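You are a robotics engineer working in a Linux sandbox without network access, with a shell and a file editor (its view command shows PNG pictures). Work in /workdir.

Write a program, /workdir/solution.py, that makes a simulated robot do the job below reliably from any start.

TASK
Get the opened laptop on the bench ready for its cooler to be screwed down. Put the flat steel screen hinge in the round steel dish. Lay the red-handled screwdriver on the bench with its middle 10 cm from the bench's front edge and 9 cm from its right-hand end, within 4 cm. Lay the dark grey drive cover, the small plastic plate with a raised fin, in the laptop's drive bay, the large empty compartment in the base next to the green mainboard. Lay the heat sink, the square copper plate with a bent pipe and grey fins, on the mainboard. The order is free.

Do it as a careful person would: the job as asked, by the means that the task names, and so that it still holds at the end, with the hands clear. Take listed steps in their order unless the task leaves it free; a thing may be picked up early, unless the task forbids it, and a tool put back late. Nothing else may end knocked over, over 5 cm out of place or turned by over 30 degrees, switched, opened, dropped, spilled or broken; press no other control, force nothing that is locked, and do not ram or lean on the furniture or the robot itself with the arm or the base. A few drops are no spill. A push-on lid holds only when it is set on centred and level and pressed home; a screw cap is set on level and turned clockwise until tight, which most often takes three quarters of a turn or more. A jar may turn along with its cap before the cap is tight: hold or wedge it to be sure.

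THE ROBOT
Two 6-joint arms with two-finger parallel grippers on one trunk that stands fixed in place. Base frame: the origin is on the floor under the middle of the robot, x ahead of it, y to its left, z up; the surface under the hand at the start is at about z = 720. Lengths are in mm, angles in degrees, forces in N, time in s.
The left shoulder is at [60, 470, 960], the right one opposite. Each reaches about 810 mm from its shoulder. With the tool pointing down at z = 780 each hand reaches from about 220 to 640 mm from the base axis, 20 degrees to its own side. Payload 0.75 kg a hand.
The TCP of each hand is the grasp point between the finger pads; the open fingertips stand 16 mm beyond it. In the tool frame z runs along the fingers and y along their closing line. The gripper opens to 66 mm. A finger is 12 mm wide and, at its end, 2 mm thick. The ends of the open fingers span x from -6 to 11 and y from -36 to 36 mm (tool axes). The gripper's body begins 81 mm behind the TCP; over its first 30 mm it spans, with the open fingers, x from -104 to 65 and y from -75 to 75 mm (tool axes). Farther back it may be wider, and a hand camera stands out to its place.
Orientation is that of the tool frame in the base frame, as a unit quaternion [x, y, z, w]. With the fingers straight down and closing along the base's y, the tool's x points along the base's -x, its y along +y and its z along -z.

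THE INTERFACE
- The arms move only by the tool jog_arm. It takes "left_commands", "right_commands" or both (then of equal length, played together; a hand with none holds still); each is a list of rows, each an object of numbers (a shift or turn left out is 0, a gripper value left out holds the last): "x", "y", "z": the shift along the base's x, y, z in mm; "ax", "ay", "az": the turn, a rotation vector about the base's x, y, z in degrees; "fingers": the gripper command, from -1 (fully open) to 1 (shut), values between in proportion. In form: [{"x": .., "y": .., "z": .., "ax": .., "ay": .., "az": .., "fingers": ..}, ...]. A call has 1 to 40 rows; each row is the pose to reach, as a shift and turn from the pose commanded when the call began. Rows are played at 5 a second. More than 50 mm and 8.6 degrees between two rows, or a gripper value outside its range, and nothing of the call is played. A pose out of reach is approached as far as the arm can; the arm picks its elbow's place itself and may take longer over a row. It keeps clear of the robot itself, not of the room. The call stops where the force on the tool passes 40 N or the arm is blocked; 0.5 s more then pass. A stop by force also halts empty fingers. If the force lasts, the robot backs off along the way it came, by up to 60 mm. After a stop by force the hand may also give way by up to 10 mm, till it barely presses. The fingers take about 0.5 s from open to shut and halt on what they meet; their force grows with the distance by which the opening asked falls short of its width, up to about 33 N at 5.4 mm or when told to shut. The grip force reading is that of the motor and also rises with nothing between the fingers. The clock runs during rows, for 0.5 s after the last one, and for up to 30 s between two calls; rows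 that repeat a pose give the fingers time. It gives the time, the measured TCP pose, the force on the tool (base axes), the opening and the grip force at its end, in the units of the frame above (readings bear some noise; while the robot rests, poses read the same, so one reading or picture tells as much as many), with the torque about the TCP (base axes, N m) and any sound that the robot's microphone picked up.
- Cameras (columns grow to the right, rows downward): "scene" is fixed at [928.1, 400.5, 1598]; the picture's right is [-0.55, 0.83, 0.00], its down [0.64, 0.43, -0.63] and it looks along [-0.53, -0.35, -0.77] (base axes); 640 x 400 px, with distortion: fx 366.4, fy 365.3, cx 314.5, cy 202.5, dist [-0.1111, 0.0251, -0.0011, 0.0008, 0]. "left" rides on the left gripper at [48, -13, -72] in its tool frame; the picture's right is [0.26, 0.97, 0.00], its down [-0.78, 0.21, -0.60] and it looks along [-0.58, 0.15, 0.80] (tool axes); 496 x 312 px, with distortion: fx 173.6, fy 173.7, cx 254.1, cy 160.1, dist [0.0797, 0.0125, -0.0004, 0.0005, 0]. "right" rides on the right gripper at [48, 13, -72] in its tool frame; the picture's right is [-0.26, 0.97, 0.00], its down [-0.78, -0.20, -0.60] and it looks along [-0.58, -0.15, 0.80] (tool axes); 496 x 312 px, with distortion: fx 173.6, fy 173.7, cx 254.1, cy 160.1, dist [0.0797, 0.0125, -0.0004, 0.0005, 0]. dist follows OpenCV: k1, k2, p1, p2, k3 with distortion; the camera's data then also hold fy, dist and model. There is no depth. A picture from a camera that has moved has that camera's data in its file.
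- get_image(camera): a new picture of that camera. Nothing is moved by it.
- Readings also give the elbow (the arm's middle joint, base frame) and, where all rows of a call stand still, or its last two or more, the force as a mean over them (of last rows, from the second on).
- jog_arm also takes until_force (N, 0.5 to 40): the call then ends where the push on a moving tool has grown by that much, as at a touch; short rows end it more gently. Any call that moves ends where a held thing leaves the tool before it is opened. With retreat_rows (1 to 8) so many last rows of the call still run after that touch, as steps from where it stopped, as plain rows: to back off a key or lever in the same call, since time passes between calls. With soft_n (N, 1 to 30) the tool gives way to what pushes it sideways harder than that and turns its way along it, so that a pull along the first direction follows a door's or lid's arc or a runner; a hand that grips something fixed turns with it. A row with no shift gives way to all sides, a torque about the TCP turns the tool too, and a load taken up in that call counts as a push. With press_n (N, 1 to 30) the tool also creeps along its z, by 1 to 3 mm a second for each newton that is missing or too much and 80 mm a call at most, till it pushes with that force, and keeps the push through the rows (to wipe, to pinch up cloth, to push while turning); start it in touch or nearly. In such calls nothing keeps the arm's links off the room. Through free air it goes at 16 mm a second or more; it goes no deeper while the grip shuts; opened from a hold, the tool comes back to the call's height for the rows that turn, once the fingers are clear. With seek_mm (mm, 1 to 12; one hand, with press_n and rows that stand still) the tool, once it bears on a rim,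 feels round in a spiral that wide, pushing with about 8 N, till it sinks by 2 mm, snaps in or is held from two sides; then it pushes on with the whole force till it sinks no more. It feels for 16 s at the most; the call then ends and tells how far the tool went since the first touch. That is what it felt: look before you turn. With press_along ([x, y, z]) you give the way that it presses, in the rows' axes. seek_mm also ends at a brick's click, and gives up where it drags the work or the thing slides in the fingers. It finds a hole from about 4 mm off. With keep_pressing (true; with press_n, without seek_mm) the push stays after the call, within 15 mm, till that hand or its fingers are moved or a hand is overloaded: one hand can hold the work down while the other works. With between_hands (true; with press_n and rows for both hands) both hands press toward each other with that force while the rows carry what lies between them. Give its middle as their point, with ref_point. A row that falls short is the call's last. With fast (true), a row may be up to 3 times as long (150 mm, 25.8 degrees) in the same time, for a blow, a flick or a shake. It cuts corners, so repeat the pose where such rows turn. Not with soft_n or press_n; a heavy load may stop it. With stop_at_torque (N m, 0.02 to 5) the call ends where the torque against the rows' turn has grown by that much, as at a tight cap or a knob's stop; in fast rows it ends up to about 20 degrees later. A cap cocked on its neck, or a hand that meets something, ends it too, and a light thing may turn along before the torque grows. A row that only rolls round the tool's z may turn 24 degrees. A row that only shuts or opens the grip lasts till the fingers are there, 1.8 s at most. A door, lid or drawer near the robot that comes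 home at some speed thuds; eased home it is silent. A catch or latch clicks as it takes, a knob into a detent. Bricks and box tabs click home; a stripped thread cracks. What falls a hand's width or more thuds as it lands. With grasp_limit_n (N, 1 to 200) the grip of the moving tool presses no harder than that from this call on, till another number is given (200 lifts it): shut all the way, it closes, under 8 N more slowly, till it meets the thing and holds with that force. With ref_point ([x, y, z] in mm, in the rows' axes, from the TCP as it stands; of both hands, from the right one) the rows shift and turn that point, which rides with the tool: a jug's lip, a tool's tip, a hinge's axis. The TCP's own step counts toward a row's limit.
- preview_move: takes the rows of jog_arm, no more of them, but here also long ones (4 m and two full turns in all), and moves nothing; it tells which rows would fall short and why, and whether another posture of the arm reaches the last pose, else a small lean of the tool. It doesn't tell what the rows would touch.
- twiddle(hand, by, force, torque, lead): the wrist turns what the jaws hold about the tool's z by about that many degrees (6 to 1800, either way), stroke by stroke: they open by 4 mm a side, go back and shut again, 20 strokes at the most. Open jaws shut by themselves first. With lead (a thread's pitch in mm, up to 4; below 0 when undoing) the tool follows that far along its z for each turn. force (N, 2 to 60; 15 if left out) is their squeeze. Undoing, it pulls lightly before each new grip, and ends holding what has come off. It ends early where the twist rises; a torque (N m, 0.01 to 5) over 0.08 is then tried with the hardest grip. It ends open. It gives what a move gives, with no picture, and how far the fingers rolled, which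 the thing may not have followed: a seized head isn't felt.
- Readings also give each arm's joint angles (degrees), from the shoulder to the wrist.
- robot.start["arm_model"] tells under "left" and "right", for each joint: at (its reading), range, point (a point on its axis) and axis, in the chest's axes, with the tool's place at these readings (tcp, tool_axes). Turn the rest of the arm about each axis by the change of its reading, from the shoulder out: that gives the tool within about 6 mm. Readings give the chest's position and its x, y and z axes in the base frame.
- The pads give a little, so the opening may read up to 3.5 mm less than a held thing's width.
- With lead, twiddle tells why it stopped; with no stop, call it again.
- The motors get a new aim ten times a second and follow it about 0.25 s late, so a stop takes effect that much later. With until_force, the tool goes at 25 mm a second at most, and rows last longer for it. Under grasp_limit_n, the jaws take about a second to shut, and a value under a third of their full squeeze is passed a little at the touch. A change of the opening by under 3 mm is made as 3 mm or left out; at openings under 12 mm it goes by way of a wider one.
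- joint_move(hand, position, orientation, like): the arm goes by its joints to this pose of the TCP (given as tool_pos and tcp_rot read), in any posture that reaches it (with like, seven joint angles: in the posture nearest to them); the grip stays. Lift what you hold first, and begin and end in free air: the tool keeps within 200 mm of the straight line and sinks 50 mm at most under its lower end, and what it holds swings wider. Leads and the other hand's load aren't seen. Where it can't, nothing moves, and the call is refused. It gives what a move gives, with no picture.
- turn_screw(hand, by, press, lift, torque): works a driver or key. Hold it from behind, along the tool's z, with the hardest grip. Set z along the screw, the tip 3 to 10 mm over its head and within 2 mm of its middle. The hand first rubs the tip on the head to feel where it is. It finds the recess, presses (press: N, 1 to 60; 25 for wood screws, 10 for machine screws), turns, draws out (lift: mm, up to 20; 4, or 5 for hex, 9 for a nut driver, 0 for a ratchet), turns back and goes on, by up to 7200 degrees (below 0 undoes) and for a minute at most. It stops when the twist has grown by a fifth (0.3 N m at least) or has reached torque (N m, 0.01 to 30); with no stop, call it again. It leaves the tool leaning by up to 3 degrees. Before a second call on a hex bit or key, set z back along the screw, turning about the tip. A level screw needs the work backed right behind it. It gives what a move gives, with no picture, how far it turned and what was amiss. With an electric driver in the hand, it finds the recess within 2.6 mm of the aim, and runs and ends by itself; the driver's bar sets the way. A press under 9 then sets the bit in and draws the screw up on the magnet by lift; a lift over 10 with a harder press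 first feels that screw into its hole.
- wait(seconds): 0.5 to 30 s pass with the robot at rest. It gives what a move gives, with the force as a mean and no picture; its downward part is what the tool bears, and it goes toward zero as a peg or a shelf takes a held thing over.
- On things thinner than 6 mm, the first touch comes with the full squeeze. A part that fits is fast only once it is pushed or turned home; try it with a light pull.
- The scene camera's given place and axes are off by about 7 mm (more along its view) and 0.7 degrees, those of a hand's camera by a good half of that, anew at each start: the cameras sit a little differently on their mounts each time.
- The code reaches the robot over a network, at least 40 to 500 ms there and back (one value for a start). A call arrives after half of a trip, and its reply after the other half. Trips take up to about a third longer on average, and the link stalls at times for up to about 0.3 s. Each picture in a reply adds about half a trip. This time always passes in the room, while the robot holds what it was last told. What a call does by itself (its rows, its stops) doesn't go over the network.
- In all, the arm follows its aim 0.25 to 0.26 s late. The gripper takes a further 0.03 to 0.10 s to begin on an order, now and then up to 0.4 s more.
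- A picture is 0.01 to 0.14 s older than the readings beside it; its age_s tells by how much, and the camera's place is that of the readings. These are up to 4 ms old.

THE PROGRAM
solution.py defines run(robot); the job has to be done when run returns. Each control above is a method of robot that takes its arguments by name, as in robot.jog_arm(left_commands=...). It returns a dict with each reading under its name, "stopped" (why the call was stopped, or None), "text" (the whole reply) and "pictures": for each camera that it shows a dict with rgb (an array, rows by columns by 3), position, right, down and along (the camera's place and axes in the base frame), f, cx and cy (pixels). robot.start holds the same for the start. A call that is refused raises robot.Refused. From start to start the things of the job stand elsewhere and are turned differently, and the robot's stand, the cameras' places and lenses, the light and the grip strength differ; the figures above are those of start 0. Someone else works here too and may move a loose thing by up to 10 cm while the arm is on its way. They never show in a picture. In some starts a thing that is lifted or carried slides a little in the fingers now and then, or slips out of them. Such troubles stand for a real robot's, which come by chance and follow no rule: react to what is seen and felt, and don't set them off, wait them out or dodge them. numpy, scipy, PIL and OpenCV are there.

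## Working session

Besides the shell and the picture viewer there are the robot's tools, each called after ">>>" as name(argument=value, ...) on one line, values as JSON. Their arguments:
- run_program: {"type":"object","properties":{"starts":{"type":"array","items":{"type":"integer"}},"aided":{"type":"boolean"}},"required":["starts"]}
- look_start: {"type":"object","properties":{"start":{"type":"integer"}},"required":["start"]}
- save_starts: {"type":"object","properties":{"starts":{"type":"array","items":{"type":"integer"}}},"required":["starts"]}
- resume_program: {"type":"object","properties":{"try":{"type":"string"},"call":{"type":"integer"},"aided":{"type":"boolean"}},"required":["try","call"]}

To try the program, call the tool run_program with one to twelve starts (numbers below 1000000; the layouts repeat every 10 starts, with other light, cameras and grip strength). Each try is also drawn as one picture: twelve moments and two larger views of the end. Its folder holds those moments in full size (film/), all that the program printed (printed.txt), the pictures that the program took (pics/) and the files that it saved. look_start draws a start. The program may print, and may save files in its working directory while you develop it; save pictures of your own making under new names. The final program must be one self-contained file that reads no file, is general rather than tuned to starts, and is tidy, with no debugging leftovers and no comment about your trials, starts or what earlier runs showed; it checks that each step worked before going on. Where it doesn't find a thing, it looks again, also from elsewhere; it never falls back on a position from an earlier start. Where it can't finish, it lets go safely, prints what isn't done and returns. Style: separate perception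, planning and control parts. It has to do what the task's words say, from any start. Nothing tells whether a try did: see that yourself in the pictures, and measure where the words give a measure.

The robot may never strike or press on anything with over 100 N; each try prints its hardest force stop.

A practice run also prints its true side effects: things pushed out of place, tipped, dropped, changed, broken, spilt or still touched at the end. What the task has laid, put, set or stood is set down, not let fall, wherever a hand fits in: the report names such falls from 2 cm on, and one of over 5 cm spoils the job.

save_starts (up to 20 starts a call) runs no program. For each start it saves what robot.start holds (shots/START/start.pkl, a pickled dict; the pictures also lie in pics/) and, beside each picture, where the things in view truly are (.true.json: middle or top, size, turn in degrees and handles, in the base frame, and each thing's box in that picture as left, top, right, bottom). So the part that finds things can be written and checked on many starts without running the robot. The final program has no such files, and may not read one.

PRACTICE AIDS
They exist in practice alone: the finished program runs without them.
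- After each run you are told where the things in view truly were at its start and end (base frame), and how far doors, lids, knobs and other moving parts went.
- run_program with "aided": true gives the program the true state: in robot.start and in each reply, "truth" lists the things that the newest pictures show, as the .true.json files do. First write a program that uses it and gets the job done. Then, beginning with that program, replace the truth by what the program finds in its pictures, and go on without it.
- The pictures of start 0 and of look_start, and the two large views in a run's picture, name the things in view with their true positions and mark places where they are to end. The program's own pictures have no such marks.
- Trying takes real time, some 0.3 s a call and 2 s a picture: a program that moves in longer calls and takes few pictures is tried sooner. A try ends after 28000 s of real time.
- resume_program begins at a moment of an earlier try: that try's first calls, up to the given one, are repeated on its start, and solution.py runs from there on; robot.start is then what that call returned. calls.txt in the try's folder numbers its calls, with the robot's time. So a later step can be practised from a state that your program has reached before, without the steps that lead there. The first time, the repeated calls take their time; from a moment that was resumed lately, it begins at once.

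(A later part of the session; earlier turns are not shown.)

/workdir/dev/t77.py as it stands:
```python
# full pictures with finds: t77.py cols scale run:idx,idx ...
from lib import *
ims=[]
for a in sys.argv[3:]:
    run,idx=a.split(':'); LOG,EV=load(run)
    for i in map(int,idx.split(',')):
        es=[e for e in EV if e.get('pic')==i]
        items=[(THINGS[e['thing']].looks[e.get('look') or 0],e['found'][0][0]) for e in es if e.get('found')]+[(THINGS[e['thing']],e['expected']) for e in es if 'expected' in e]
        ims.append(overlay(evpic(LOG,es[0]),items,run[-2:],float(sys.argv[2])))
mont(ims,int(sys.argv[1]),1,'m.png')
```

>>> run_program(starts=[186,196,246,180,181,182,183,185,187,189], aided=true)

```text
start 186: the program ran to its end; ended at 416 s after 189 calls; force stops 0; side effects: none; picture: runs/038_start186/film.png
truly, at the start (base frame, mm): steel screen hinge middle [415.0, -5.0, 739.0], turned -90.0 degrees; screw dish middle [379.0, -138.0, 741.0], turned 1.0 degrees; red screwdriver middle [625.0, -137.0, 729.0], turned -131.0 degrees; repair bench top [688.0, 433.0, 720.0], turned -90.0 degrees; grey drive cover middle [595.0, 478.0, 733.0], turned 111.0 degrees; laptop drive bay top [483.0, 218.0, 723.0], turned -90.0 degrees; copper heat sink middle [389.0, 477.0, 725.0], turned -77.0 degrees; green mainboard middle [474.0, 68.0, 734.0], turned -90.0 degrees; opened laptop middle [501.0, 120.0, 731.0], turned -90.0 degrees; laptop screen lid middle [691.0, 119.0, 835.0], turned to 124.0 degrees (shut 0.0, open 124.0); silver fan rotor middle [582.0, 63.0, 743.0], turned to 0.0 degrees (shut 0.0, open 360.0); silver blower fan middle [588.0, 63.0, 742.0], turned -76.0 degrees
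truly, at the end (base frame, mm): steel screen hinge middle [380.0, -139.0, 737.0], turned -121.0 degrees; screw dish middle [379.0, -138.0, 741.0], turned 1.0 degrees; red screwdriver middle [423.0, -296.0, 728.0], turned -89.0 degrees; repair bench top [688.0, 433.0, 720.0], turned -90.0 degrees; grey drive cover middle [469.0, 222.0, 735.0], turned 90.0 degrees; laptop drive bay top [483.0, 218.0, 723.0], turned -90.0 degrees; copper heat sink middle [479.0, 51.0, 742.0], turned 43.0 degrees; green mainboard middle [474.0, 68.0, 734.0], turned -90.0 degrees
truly, parts that move: laptop screen lid turns from 0 (shut) to 124 (open) degrees: 124 at the start, 124 to 124.1 on the way, 124.1 at the end; silver fan rotor turns from 0 (shut) to 360 (open) degrees: 0 at the start, 0 to 0 on the way, -0 at the end; mainboard start button slides from 0 (shut) to 1 (open) mm: -0 at the start, -0 to -0 on the way, -0 at the end; grey fan rotor turns from 0 (shut) to 360 (open) degrees: 0 at the start, 0 to 0 on the way, 0 at the end
heat sink: the heat sink has been moved
All four things are at their places.
calls 190 pics 63 cpu 141

start 196: the program ran to its end; ended at 342 s after 166 calls; force stops 0; side effects: none; picture: runs/038_start196/film.png
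truly, at the start (base frame, mm): steel screen hinge middle [415.0, -5.0, 739.0], turned -90.0 degrees; screw dish middle [379.0, -138.0, 741.0], turned 1.0 degrees; red screwdriver middle [625.0, -137.0, 729.0], turned -131.0 degrees; repair bench top [688.0, 433.0, 720.0], turned -90.0 degrees; grey drive cover middle [595.0, 478.0, 733.0], turned 111.0 degrees; laptop drive bay top [483.0, 218.0, 723.0], turned -90.0 degrees; copper heat sink middle [389.0, 477.0, 725.0], turned -77.0 degrees; green mainboard middle [474.0, 68.0, 734.0], turned -90.0 degrees; opened laptop middle [501.0, 120.0, 731.0], turned -90.0 degrees; laptop screen lid middle [691.0, 119.0, 835.0], turned to 124.0 degrees (shut 0.0, open 124.0); silver fan rotor middle [582.0, 63.0, 743.0], turned to 0.0 degrees (shut 0.0, open 360.0); silver blower fan middle [588.0, 63.0, 742.0], turned -76.0 degrees; white antenna wire middle [744.0, 304.0, 721.0]
truly, at the end (base frame, mm): steel screen hinge middle [380.0, -141.0, 737.0], turned -120.0 degrees; screw dish middle [379.0, -138.0, 741.0], turned 1.0 degrees; red screwdriver middle [423.0, -294.0, 728.0], turned -89.0 degrees; repair bench top [688.0, 433.0, 720.0], turned -90.0 degrees; grey drive cover middle [477.0, 220.0, 735.0], turned 90.0 degrees; laptop drive bay top [483.0, 218.0, 723.0], turned -90.0 degrees; copper heat sink middle [480.0, 52.0, 742.0], turned 49.0 degrees; green mainboard middle [474.0, 68.0, 734.0], turned -90.0 degrees
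truly, parts that move: laptop screen lid turns from 0 (shut) to 124 (open) degrees: 124 at the start, 124 to 124.1 on the way, 124.1 at the end; silver fan rotor turns from 0 (shut) to 360 (open) degrees: 0 at the start, 0 to 0 on the way, 0 at the end; mainboard start button slides from 0 (shut) to 1 (open) mm: -0 at the start, -0 to -0 on the way, -0 at the end; grey fan rotor turns from 0 (shut) to 360 (open) degrees: 0 at the start, 0 to 0 on the way, 0 at the end
All four things are at their places.
calls 167 pics 55 cpu 130

start 246: the program ran to its end; ended at 458 s after 186 calls; force stops 0; side effects: none; picture: runs/038_start246/film.png
truly, at the start (base frame, mm): steel screen hinge middle [415.0, -5.0, 739.0], turned -90.0 degrees; screw dish middle [379.0, -138.0, 741.0], turned 1.0 degrees; red screwdriver middle [625.0, -137.0, 729.0], turned -131.0 degrees; repair bench top [688.0, 433.0, 720.0], turned -90.0 degrees; grey drive cover middle [595.0, 478.0, 733.0], turned 111.0 degrees; laptop drive bay top [483.0, 218.0, 723.0], turned -90.0 degrees; copper heat sink middle [389.0, 477.0, 725.0], turned -77.0 degrees; green mainboard middle [474.0, 68.0, 734.0], turned -90.0 degrees; opened laptop middle [501.0, 120.0, 731.0], turned -90.0 degrees; laptop screen lid middle [691.0, 119.0, 835.0], turned to 124.0 degrees (shut 0.0, open 124.0); white antenna wire middle [744.0, 304.0, 721.0]; silver fan rotor middle [582.0, 63.0, 743.0], turned to 0.0 degrees (shut 0.0, open 360.0); silver blower fan middle [588.0, 63.0, 742.0], turned -76.0 degrees
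truly, at the end (base frame, mm): steel screen hinge middle [378.0, -136.0, 737.0], turned -120.0 degrees; screw dish middle [379.0, -138.0, 741.0], turned 1.0 degrees; red screwdriver middle [421.0, -294.0, 728.0], turned -90.0 degrees; repair bench top [688.0, 433.0, 720.0], turned -90.0 degrees; grey drive cover middle [476.0, 224.0, 735.0], turned 90.0 degrees; laptop drive bay top [483.0, 218.0, 723.0], turned -90.0 degrees; copper heat sink middle [478.0, 54.0, 742.0], turned 47.0 degrees; green mainboard middle [474.0, 68.0, 734.0], turned -90.0 degrees
truly, parts that move: laptop screen lid turns from 0 (shut) to 124 (open) degrees: 124 at the start, 124 to 124.1 on the way, 124.1 at the end; silver fan rotor turns from 0 (shut) to 360 (open) degrees: 0 at the start, 0 to 0 on the way, 0 at the end; mainboard start button slides from 0 (shut) to 1 (open) mm: -0 at the start, -0 to -0 on the way, -0 at the end; grey fan rotor turns from 0 (shut) to 360 (open) degrees: 0 at the start, 0 to 0 on the way, 0 at the end
All four things are at their places.
calls 187 pics 64 cpu 170

start 180: the program ran to its end; ended at 507 s after 232 calls; force stops 0; side effects: none; picture: runs/038_start180/film.png
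truly, at the start (base frame, mm): steel screen hinge middle [365.0, -55.0, 739.0], turned -90.0 degrees; screw dish middle [385.0, -327.0, 741.0], turned 144.0 degrees; red screwdriver middle [584.0, -197.0, 729.0], turned -157.0 degrees; repair bench top [638.0, 384.0, 720.0], turned -90.0 degrees; grey drive cover middle [571.0, 440.0, 733.0], turned -121.0 degrees; laptop drive bay top [433.0, 168.0, 723.0], turned -90.0 degrees; copper heat sink middle [409.0, 367.0, 725.0], turned -66.0 degrees; green mainboard middle [424.0, 18.0, 734.0], turned -90.0 degrees; opened laptop middle [451.0, 70.0, 731.0], turned -90.0 degrees; silver fan rotor middle [532.0, 13.0, 743.0], turned to 0.0 degrees (shut 0.0, open 360.0); laptop screen lid middle [641.0, 70.0, 835.0], turned to 124.0 degrees (shut 0.0, open 124.0); silver blower fan middle [538.0, 13.0, 742.0], turned -76.0 degrees
truly, at the end (base frame, mm): steel screen hinge middle [397.0, -300.0, 737.0], turned -151.0 degrees; screw dish middle [398.0, -297.0, 741.0], turned 143.0 degrees; red screwdriver middle [369.0, -369.0, 728.0], turned -30.0 degrees; grey drive cover middle [440.0, 165.0, 735.0], turned -89.0 degrees; laptop drive bay top [433.0, 168.0, 723.0], turned -90.0 degrees; copper heat sink middle [429.0, 4.0, 742.0], turned 48.0 degrees; green mainboard middle [424.0, 18.0, 734.0], turned -90.0 degrees
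truly, parts that move: silver fan rotor turns from 0 (shut) to 360 (open) degrees: 0 at the start, 0 to 0 on the way, 0 at the end; laptop screen lid turns from 0 (shut) to 124 (open) degrees: 124 at the start, 124 to 124.3 on the way, 124.3 at the end; mainboard start button slides from 0 (shut) to 1 (open) mm: -0 at the start, -0 to -0 on the way, -0 at the end; grey fan rotor turns from 0 (shut) to 360 (open) degrees: 0 at the start, 0 to 0 on the way, 0 at the end
heat sink: the left hand stopped in row 5 (left hand): the held thing left the tool; the commanded pose is now the measured one
All four things are at their places.
calls 233 pics 70 cpu 145

start 181: the program ran to its end; ended at 623 s after 290 calls; force stops 0; side effects: none; picture: runs/038_start181/film.png
truly, at the start (base frame, mm): steel screen hinge middle [365.0, -55.0, 739.0], turned -90.0 degrees; screw dish middle [383.0, -329.0, 741.0], turned -164.0 degrees; red screwdriver middle [558.0, -172.0, 729.0], turned -38.0 degrees; repair bench top [638.0, 383.0, 720.0], turned -90.0 degrees; grey drive cover middle [567.0, 423.0, 733.0], turned -107.0 degrees; laptop drive bay top [433.0, 168.0, 723.0], turned -90.0 degrees; copper heat sink middle [407.0, 355.0, 725.0], turned 102.0 degrees; green mainboard middle [424.0, 18.0, 734.0], turned -90.0 degrees; opened laptop middle [451.0, 70.0, 731.0], turned -90.0 degrees; laptop screen lid middle [641.0, 69.0, 835.0], turned to 124.0 degrees (shut 0.0, open 124.0); silver fan rotor middle [532.0, 13.0, 743.0], turned to 0.0 degrees (shut 0.0, open 360.0); silver blower fan middle [538.0, 13.0, 742.0], turned -76.0 degrees
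truly, at the end (base frame, mm): steel screen hinge middle [403.0, -294.0, 737.0], turned -59.0 degrees; screw dish middle [401.0, -293.0, 741.0], turned -168.0 degrees; red screwdriver middle [367.0, -367.0, 728.0], turned -16.0 degrees; repair bench top [638.0, 383.0, 720.0], turned -90.0 degrees; grey drive cover middle [439.0, 164.0, 735.0], turned -91.0 degrees; laptop drive bay top [433.0, 168.0, 723.0], turned -90.0 degrees; copper heat sink middle [426.0, 1.0, 742.0], turned 46.0 degrees; green mainboard middle [424.0, 17.0, 734.0], turned -90.0 degrees
truly, parts that move: laptop screen lid turns from 0 (shut) to 124 (open) degrees: 124 at the start, 124 to 124.2 on the way, 124.2 at the end; silver fan rotor turns from 0 (shut) to 360 (open) degrees: 0 at the start, 0 to 0 on the way, 0 at the end; mainboard start button slides from 0 (shut) to 1 (open) mm: -0 at the start, -0 to -0 on the way, -0 at the end; grey fan rotor turns from 0 (shut) to 360 (open) degrees: 0 at the start, 0 to 0 on the way, 0 at the end
hinge: the right hand stopped in row 9 (right hand): the held thing left the tool; the commanded pose is now the measured one
heat sink: the left hand stopped in row 5 (left hand): the held thing left the tool; the commanded pose is now the measured one
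drive cover: the drive cover has tipped between the fingers
All four things are at their places.
calls 291 pics 94 cpu 188

start 182: the program ran to its end; ended at 378 s after 160 calls; force stops 0; side effects: none; picture: runs/038_start182/film.png
truly, at the start (base frame, mm): steel screen hinge middle [315.0, -55.0, 739.0], turned -90.0 degrees; screw dish middle [290.0, -262.0, 741.0], turned 14.0 degrees; red screwdriver middle [585.0, -194.0, 729.0], turned -67.0 degrees; repair bench top [588.0, 384.0, 720.0], turned -90.0 degrees; grey drive cover middle [475.0, 379.0, 733.0], turned 175.0 degrees; laptop drive bay top [383.0, 168.0, 723.0], turned -90.0 degrees; copper heat sink middle [319.0, 482.0, 725.0], turned 45.0 degrees; green mainboard middle [374.0, 18.0, 734.0], turned -90.0 degrees; laptop screen lid middle [591.0, 70.0, 835.0], turned to 124.0 degrees (shut 0.0, open 124.0); opened laptop middle [401.0, 70.0, 731.0], turned -90.0 degrees; silver fan rotor middle [482.0, 13.0, 743.0], turned to 0.0 degrees (shut 0.0, open 360.0); silver blower fan middle [488.0, 13.0, 742.0], turned -76.0 degrees; white ribbon cable middle [582.0, -381.0, 721.0], its own corners [[548.0, -367.0, 720.0], [609.0, -405.0, 720.0], [616.0, -395.0, 720.0], [555.0, -357.0, 720.0]], 100% lying open; black laptop keyboard middle [752.0, 364.0, 735.0], turned -10.0 degrees; silver top case middle [769.0, 368.0, 727.0], turned -90.0 degrees
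truly, at the end (base frame, mm): steel screen hinge middle [289.0, -264.0, 737.0], turned -120.0 degrees; screw dish middle [290.0, -262.0, 741.0], turned 14.0 degrees; red screwdriver middle [329.0, -361.0, 728.0], turned 1.0 degrees; repair bench top [588.0, 384.0, 720.0], turned -90.0 degrees; grey drive cover middle [377.0, 172.0, 735.0], turned 90.0 degrees; laptop drive bay top [383.0, 168.0, 723.0], turned -90.0 degrees; copper heat sink middle [377.0, 4.0, 742.0], turned 48.0 degrees; green mainboard middle [374.0, 18.0, 734.0], turned -90.0 degrees; white ribbon cable middle [582.0, -381.0, 721.0], its own corners [[548.0, -367.0, 720.0], [609.0, -405.0, 720.0], [616.0, -395.0, 720.0], [555.0, -357.0, 720.0]], 100% lying open
truly, parts that move: laptop screen lid turns from 0 (shut) to 124 (open) degrees: 124 at the start, 124 to 124 on the way, 124 at the end; silver fan rotor turns from 0 (shut) to 360 (open) degrees: 0 at the start, 0 to 0 on the way, 0 at the end; grey fan rotor turns from 0 (shut) to 360 (open) degrees: 0 at the start, 0 to 0 on the way, 0 at the end; mainboard start button slides from 0 (shut) to 1 (open) mm: -0 at the start, -0 to -0 on the way, -0 at the end
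All four things are at their places.
calls 161 pics 55 cpu 119

start 183: the program ran to its end; ended at 446 s after 185 calls; force stops 0; side effects: none; picture: runs/038_start183/film.png
truly, at the start (base frame, mm): steel screen hinge middle [415.0, -55.0, 739.0], turned -90.0 degrees; screw dish middle [464.0, -213.0, 741.0], turned -158.0 degrees; red screwdriver middle [646.0, -194.0, 729.0], turned -173.0 degrees; repair bench top [688.0, 383.0, 720.0], turned -90.0 degrees; grey drive cover middle [609.0, 319.0, 733.0], turned 52.0 degrees; laptop drive bay top [483.0, 168.0, 723.0], turned -90.0 degrees; copper heat sink middle [438.0, 363.0, 725.0], turned -87.0 degrees; green mainboard middle [474.0, 18.0, 734.0], turned -90.0 degrees; opened laptop middle [501.0, 70.0, 731.0], turned -90.0 degrees; silver fan rotor middle [582.0, 13.0, 743.0], turned to 0.0 degrees (shut 0.0, open 360.0); silver blower fan middle [588.0, 13.0, 742.0], turned -76.0 degrees; laptop screen lid middle [691.0, 69.0, 835.0], turned to 124.0 degrees (shut 0.0, open 124.0)
truly, at the end (base frame, mm): steel screen hinge middle [465.0, -216.0, 737.0], turned -120.0 degrees; screw dish middle [464.0, -213.0, 741.0], turned -158.0 degrees; red screwdriver middle [429.0, -343.0, 728.0], turned 165.0 degrees; grey drive cover middle [477.0, 172.0, 735.0], turned 89.0 degrees; laptop drive bay top [483.0, 168.0, 723.0], turned -90.0 degrees; copper heat sink middle [477.0, 9.0, 742.0], turned 47.0 degrees; green mainboard middle [474.0, 17.0, 734.0], turned -90.0 degrees
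truly, parts that move: silver fan rotor turns from 0 (shut) to 360 (open) degrees: 0 at the start, 0 to 0 on the way, 0 at the end; laptop screen lid turns from 0 (shut) to 124 (open) degrees: 124 at the start, 124 to 124 on the way, 124 at the end; mainboard start button slides from 0 (shut) to 1 (open) mm: -0 at the start, -0 to -0 on the way, -0 at the end
All four things are at their places.
calls 186 pics 62 cpu 178

start 185: the program ran to its end; ended at 412 s after 197 calls; force stops 0; side effects: none; picture: runs/038_start185/film.png
truly, at the start (base frame, mm): steel screen hinge middle [415.0, -5.0, 739.0], turned -90.0 degrees; screw dish middle [395.0, -149.0, 741.0], turned 9.0 degrees; red screwdriver middle [612.0, -137.0, 729.0], turned -108.0 degrees; repair bench top [688.0, 433.0, 720.0], turned -90.0 degrees; grey drive cover middle [569.0, 501.0, 733.0], turned -176.0 degrees; laptop drive bay top [483.0, 218.0, 723.0], turned -90.0 degrees; copper heat sink middle [434.0, 377.0, 725.0], turned 1.0 degrees; green mainboard middle [474.0, 68.0, 734.0], turned -90.0 degrees; opened laptop middle [501.0, 120.0, 731.0], turned -90.0 degrees; silver fan rotor middle [582.0, 63.0, 743.0], turned to 0.0 degrees (shut 0.0, open 360.0); silver blower fan middle [588.0, 63.0, 742.0], turned -76.0 degrees; laptop screen lid middle [691.0, 119.0, 835.0], turned to 124.0 degrees (shut 0.0, open 124.0); white ribbon cable middle [682.0, -331.0, 721.0], its own corners [[648.0, -317.0, 720.0], [709.0, -355.0, 720.0], [716.0, -345.0, 720.0], [655.0, -307.0, 720.0]], 100% lying open
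truly, at the end (base frame, mm): steel screen hinge middle [396.0, -148.0, 737.0], turned -121.0 degrees; screw dish middle [395.0, -149.0, 741.0], turned 9.0 degrees; red screwdriver middle [432.0, -288.0, 728.0], turned -49.0 degrees; repair bench top [688.0, 433.0, 720.0], turned -90.0 degrees; grey drive cover middle [477.0, 221.0, 735.0], turned 92.0 degrees; laptop drive bay top [483.0, 218.0, 723.0], turned -90.0 degrees; copper heat sink middle [477.0, 53.0, 742.0], turned 47.0 degrees; green mainboard middle [474.0, 68.0, 734.0], turned -90.0 degrees
truly, parts that move: silver fan rotor turns from 0 (shut) to 360 (open) degrees: 0 at the start, 0 to 0 on the way, 0 at the end; laptop screen lid turns from 0 (shut) to 124 (open) degrees: 124 at the start, 124 to 124.1 on the way, 124.1 at the end; mainboard start button slides from 0 (shut) to 1 (open) mm: -0 at the start, -0 to -0 on the way, -0 at the end; grey fan rotor turns from 0 (shut) to 360 (open) degrees: 0 at the start, 0 to 0 on the way, 0 at the end
screwdriver: the screwdriver has been moved
All four things are at their places.
calls 198 pics 66 cpu 153

start 187: the program ran to its end; ended at 380 s after 197 calls; force stops 0; side effects: none; picture: runs/038_start187/film.png
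truly, at the start (base frame, mm): steel screen hinge middle [415.0, -55.0, 739.0], turned -90.0 degrees; screw dish middle [451.0, -325.0, 741.0], turned 168.0 degrees; red screwdriver middle [620.0, -251.0, 729.0], turned 64.0 degrees; repair bench top [688.0, 383.0, 720.0], turned -90.0 degrees; grey drive cover middle [617.0, 388.0, 733.0], turned -137.0 degrees; laptop drive bay top [483.0, 168.0, 723.0], turned -90.0 degrees; copper heat sink middle [400.0, 407.0, 725.0], turned -62.0 degrees; green mainboard middle [474.0, 18.0, 734.0], turned -90.0 degrees; opened laptop middle [501.0, 70.0, 731.0], turned -90.0 degrees; silver fan rotor middle [582.0, 13.0, 743.0], turned to 0.0 degrees (shut 0.0, open 360.0); laptop screen lid middle [691.0, 69.0, 835.0], turned to 124.0 degrees (shut 0.0, open 124.0); silver blower fan middle [588.0, 13.0, 742.0], turned -76.0 degrees
truly, at the end (base frame, mm): steel screen hinge middle [461.0, -308.0, 737.0], turned -151.0 degrees; screw dish middle [458.0, -309.0, 741.0], turned 163.0 degrees; red screwdriver middle [417.0, -374.0, 728.0], turned 164.0 degrees; grey drive cover middle [494.0, 166.0, 735.0], turned -91.0 degrees; laptop drive bay top [483.0, 168.0, 723.0], turned -90.0 degrees; copper heat sink middle [480.0, 3.0, 742.0], turned 46.0 degrees; green mainboard middle [474.0, 18.0, 734.0], turned -90.0 degrees
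truly, parts that move: silver fan rotor turns from 0 (shut) to 360 (open) degrees: 0 at the start, 0 to 0 on the way, 0 at the end; laptop screen lid turns from 0 (shut) to 124 (open) degrees: 124 at the start, 124 to 124 on the way, 124 at the end; mainboard start button slides from 0 (shut) to 1 (open) mm: -0 at the start, -0 to -0 on the way, -0 at the end
All four things are at their places.
calls 198 pics 61 cpu 127

start 189: the program ran to its end; ended at 368 s after 168 calls; force stops 0; side effects: none; picture: runs/038_start189/film.png
truly, at the start (base frame, mm): steel screen hinge middle [365.0, 45.0, 739.0], turned -90.0 degrees; screw dish middle [356.0, -136.0, 741.0], turned -56.0 degrees; red screwdriver middle [591.0, -138.0, 729.0], turned 167.0 degrees; repair bench top [638.0, 484.0, 720.0], turned -90.0 degrees; grey drive cover middle [548.0, 425.0, 733.0], turned -7.0 degrees; laptop drive bay top [433.0, 268.0, 723.0], turned -90.0 degrees; copper heat sink middle [402.0, 551.0, 725.0], turned -86.0 degrees; green mainboard middle [424.0, 118.0, 734.0], turned -90.0 degrees; opened laptop middle [451.0, 170.0, 731.0], turned -90.0 degrees; laptop screen lid middle [641.0, 170.0, 835.0], turned to 124.0 degrees (shut 0.0, open 124.0); silver fan rotor middle [532.0, 113.0, 743.0], turned to 0.0 degrees (shut 0.0, open 360.0); silver blower fan middle [538.0, 113.0, 742.0], turned -76.0 degrees; white ribbon cable middle [632.0, -281.0, 721.0], its own corners [[598.0, -267.0, 720.0], [659.0, -305.0, 720.0], [666.0, -295.0, 720.0], [605.0, -257.0, 720.0]], 100% lying open
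truly, at the end (base frame, mm): steel screen hinge middle [356.0, -138.0, 737.0], turned -117.0 degrees; screw dish middle [356.0, -136.0, 741.0], turned -56.0 degrees; red screwdriver middle [382.0, -239.0, 728.0], turned -16.0 degrees; repair bench top [638.0, 484.0, 720.0], turned -90.0 degrees; grey drive cover middle [442.0, 264.0, 735.0], turned -90.0 degrees; laptop drive bay top [433.0, 268.0, 723.0], turned -90.0 degrees; copper heat sink middle [429.0, 104.0, 742.0], turned 47.0 degrees; green mainboard middle [424.0, 118.0, 734.0], turned -90.0 degrees
truly, parts that move: laptop screen lid turns from 0 (shut) to 124 (open) degrees: 124 at the start, 124 to 124 on the way, 124 at the end; silver fan rotor turns from 0 (shut) to 360 (open) degrees: 0 at the start, 0 to 0 on the way, 0 at the end; mainboard start button slides from 0 (shut) to 1 (open) mm: -0 at the start, -0 to -0 on the way, -0 at the end
All four things are at their places.
calls 169 pics 55 cpu 120
```

```bash
cd /workdir/runs; grep -h "tipped? [a-z ]* True" 038*/dbg.txt; sed -n '/tipped? drive cover True/,$p' 038_start181/dbg.txt | cut -c1-160 | head -22; for s in 246 183 186; do echo == $s; grep "NONE\|askew\|plan\|True" 038_start$s/dbg.txt | cut -c1-160; done
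```

```text
[240] tipped? drive cover True 0.3s  T [539. 431. 734.] y-120 t1 z721.0
[240] tipped? drive cover True 0.3s  T [539. 431. 734.] y-120 t1 z721.0
[241] fingers 26 26.9
[242] PRINT drive cover: the drive cover has tipped between the fingers
[249] askew drive cover 130 [552.  431.5 717.9] y-119 t2 q0.89 s1.00 look0  T [540. 432. 733.] y-119 t0 z720.0
[256] askew drive cover 45 [552.8 430.3 717.3] y-120 t1 q0.91 s1.00 look0  T [540. 432. 733.] y-119 t0 z720.0
[258] plan drive cover left w8.5 cost 24.3 lean 0 roll 0 goal [-12.  94.   3.] y-90 t0
[260] find drive cover [552.  429.7 720. ] y-120 t0 q0.82 s0.86   T [540. 432. 733.] y-119 t0 z720.0
[262] gone? drive cover False q0.88 s0.71 d0  T [540. 432. 733.] y-119 t0 z720.0
[265] lowered open 26.9 miss [-1.4 -0.2  0.5] f [10.7, 0.5, -4.4]
[266] fingers 0 5.8
[268] tipped? drive cover False 0.4s  T [539. 432. 777.] y-120 t0 z764.0
[274] lowered open 5.8 miss [-0.1  0.8  1.6] f [-2.4, 2.0, 4.7]
[275] fingers 26 26.7
[278] find drive cover [448.2 161.9 723. ] y-91 t0 q0.82 s1.00   T [439. 164. 735.] y-91 t0 z722.0
[281] find screwdriver [ 374.3 -368.   720. ] y-16 t0 q0.67 s1.00   T [ 367. -367.  728.] y-16 t30 z715.0
[283] find dish [ 408.6 -294.1  720. ] y0 t0 q0.74 s0.87   T [ 401. -293.  741.] y-168 t0 z720.0
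[285] find hinge [ 409.4 -294.6  734.5] y29 t0 q0.69 s1.00   T [ 403. -294.  737.] y31 t0 z734.0
[287] find heat sink [436.1   1.  735.5] y47 t0 q0.84 s1.00   T [426.   1. 742.] y46 t1 z735.0
[289] find drive cover [444.  161.9 723. ] y-91 t0 q0.72 s1.00   T [439. 164. 735.] y-91 t0 z722.0
[290] PRINT All four things are at their places.
[290] PRINT calls 291 pics 94 cpu 188
== 246
[51] plan screwdriver right w18 cost 6.1 lean 16 roll -5 goal [ -72.5 -416.7    0. ] y-90 t0
[80] plan hinge right w18.3 cost 4.9 lean -16 roll 0 goal [-120.9 -257.5   14.5] y-30 t0
[104] find hinge NONE next q0.40 s1.00  T [ 378. -136.  737.] y-30 t0 z734.0
[106] find hinge NONE next q0.62 s0.16  T [ 378. -136.  737.] y-30 t0 z734.0
[114] askew hinge 130 [ 378.4 -135.   732.3] y-29 t5 q0.65 s1.00 look0  T [ 378. -136.  737.] y-30 t0 z734.0
[121] askew hinge 45 [ 378.6 -134.8  732.9] y-30 t3 q0.67 s1.00 look0  T [ 378. -136.  737.] y-30 t0 z734.0
[124] plan heat sink left w28 cost 8.9 lean 8 roll -5 goal [-22.6 -65.5  15.5] y48 t0
[129] plan heat sink left w28 cost 5.2 lean 8 roll 0 goal [-22.6 -65.5  15.5] y48 t0
[153] plan drive cover left w8.5 cost 38.9 lean -26 roll -5 goal [-24. 102.   3.] y90 t0
== 183
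[51] plan screwdriver right w18 cost 6.4 lean -16 roll 5 goal [ -76.3 -416.     0. ] y165 t0
[79] plan hinge right w18.3 cost 0.8 lean 0 roll 0 goal [ -36.3 -284.9   14.5] y-30 t0
[102] find hinge NONE next q0.43 s1.00  T [ 465. -216.  737.] y-30 t0 z734.0
[104] find hinge NONE next q0.40 s0.99  T [ 465. -216.  737.] y-30 t0 z734.0
[112] askew hinge 130 [ 465.8 -219.1  731.1] y-30 t1 q0.56 s1.00 look0  T [ 465. -216.  737.] y-30 t0 z734.0
[119] askew hinge 45 [ 465.2 -218.8  732.3] y-30 t1 q0.58 s1.00 look0  T [ 465. -216.  737.] y-30 t0 z734.0
[122] plan heat sink left w28 cost 9.2 lean 16 roll 0 goal [-22.6 -65.5  15.5] y48 t0
[149] plan drive cover left w8.5 cost 33.5 lean 8 roll -5 goal [-24. 102.   3.] y90 t0
== 186
[51] plan screwdriver right w18 cost 5.8 lean 16 roll -5 goal [ -74.6 -416.7    0. ] y-90 t0
[81] plan hinge right w18.3 cost 4.7 lean -16 roll 0 goal [-120.7 -257.8   14.5] y-30 t0
[107] plan heat sink left w28 cost 8.9 lean 8 roll -5 goal [-22.6 -65.5  15.5] y48 t0
[112] gone? heat sink True q0.19 s0.46 d4  T [439. 426. 725.] y-81 t0 z719.0
[122] askew heat sink 130 [437.  425.4 717.8] y-80 t3 q0.86 s0.90 look0  T [439. 426. 725.] y-81 t0 z719.0
[129] askew heat sink 45 [436.8 425.6 718.3] y-80 t3 q0.79 s0.94 look0  T [439. 426. 725.] y-81 t0 z719.0
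[131] plan heat sink left w28 cost 17.9 lean -26 roll 0 goal [-18.5 -65.3  15.5] y43 t0
[155] plan drive cover left w8.5 cost 47.5 lean -16 roll -14 goal [-24. 102.   3.] y90 t0
```

```bash
cd /workdir/runs; grep -B12 "tipped? drive cover True" 038_start181/dbg.txt | cut -c1-170; head -1 038_start181/dbg.txt; cd ../dev; python3 t77.py 3 1.05 038_start181:234,240 038_start246:104,106 038_start183:102,104
```

```text
[212] lowered open 45.1 miss [ 2.8 -1.1  2.6] f [4.5, 2.4, 14.9]
[213] fingers 0 27.4
[215] tipped? heat sink False 0.7s  T [410. 308. 772.] y99 t0 z765.0
[224] lowered open 27.1 miss [ 0.6 -1.4  2. ] f [0.4, 0.5, 7.2]
[225] fingers 46 46.2
[228] find heat sink [436.3  -0.4 735.5] y47 t0 q0.83 s0.95   T [426.   1. 742.] y46 t1 z735.0
[230] find drive cover [578.6 420.5 720. ] y-107 t0 q0.91 s0.98   T [567. 423. 733.] y-107 t0 z720.0
[230] plan drive cover left w8.5 cost 24.1 lean 0 roll 0 goal [-12.  94.   3.] y-90 t0
[232] find drive cover [579.1 420.3 720. ] y-108 t0 q0.83 s0.86   T [567. 423. 733.] y-107 t0 z720.0
[234] gone? drive cover False q0.85 s0.71 d0  T [567. 423. 733.] y-107 t0 z720.0
[237] lowered open 26.9 miss [-1.2 -0.5  1.5] f [-5.6, -0.1, 6.0]
[238] fingers 0 6.9
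[240] tipped? drive cover True 0.3s  T [539. 431. 734.] y-120 t1 z721.0
[19] no board left 8
```

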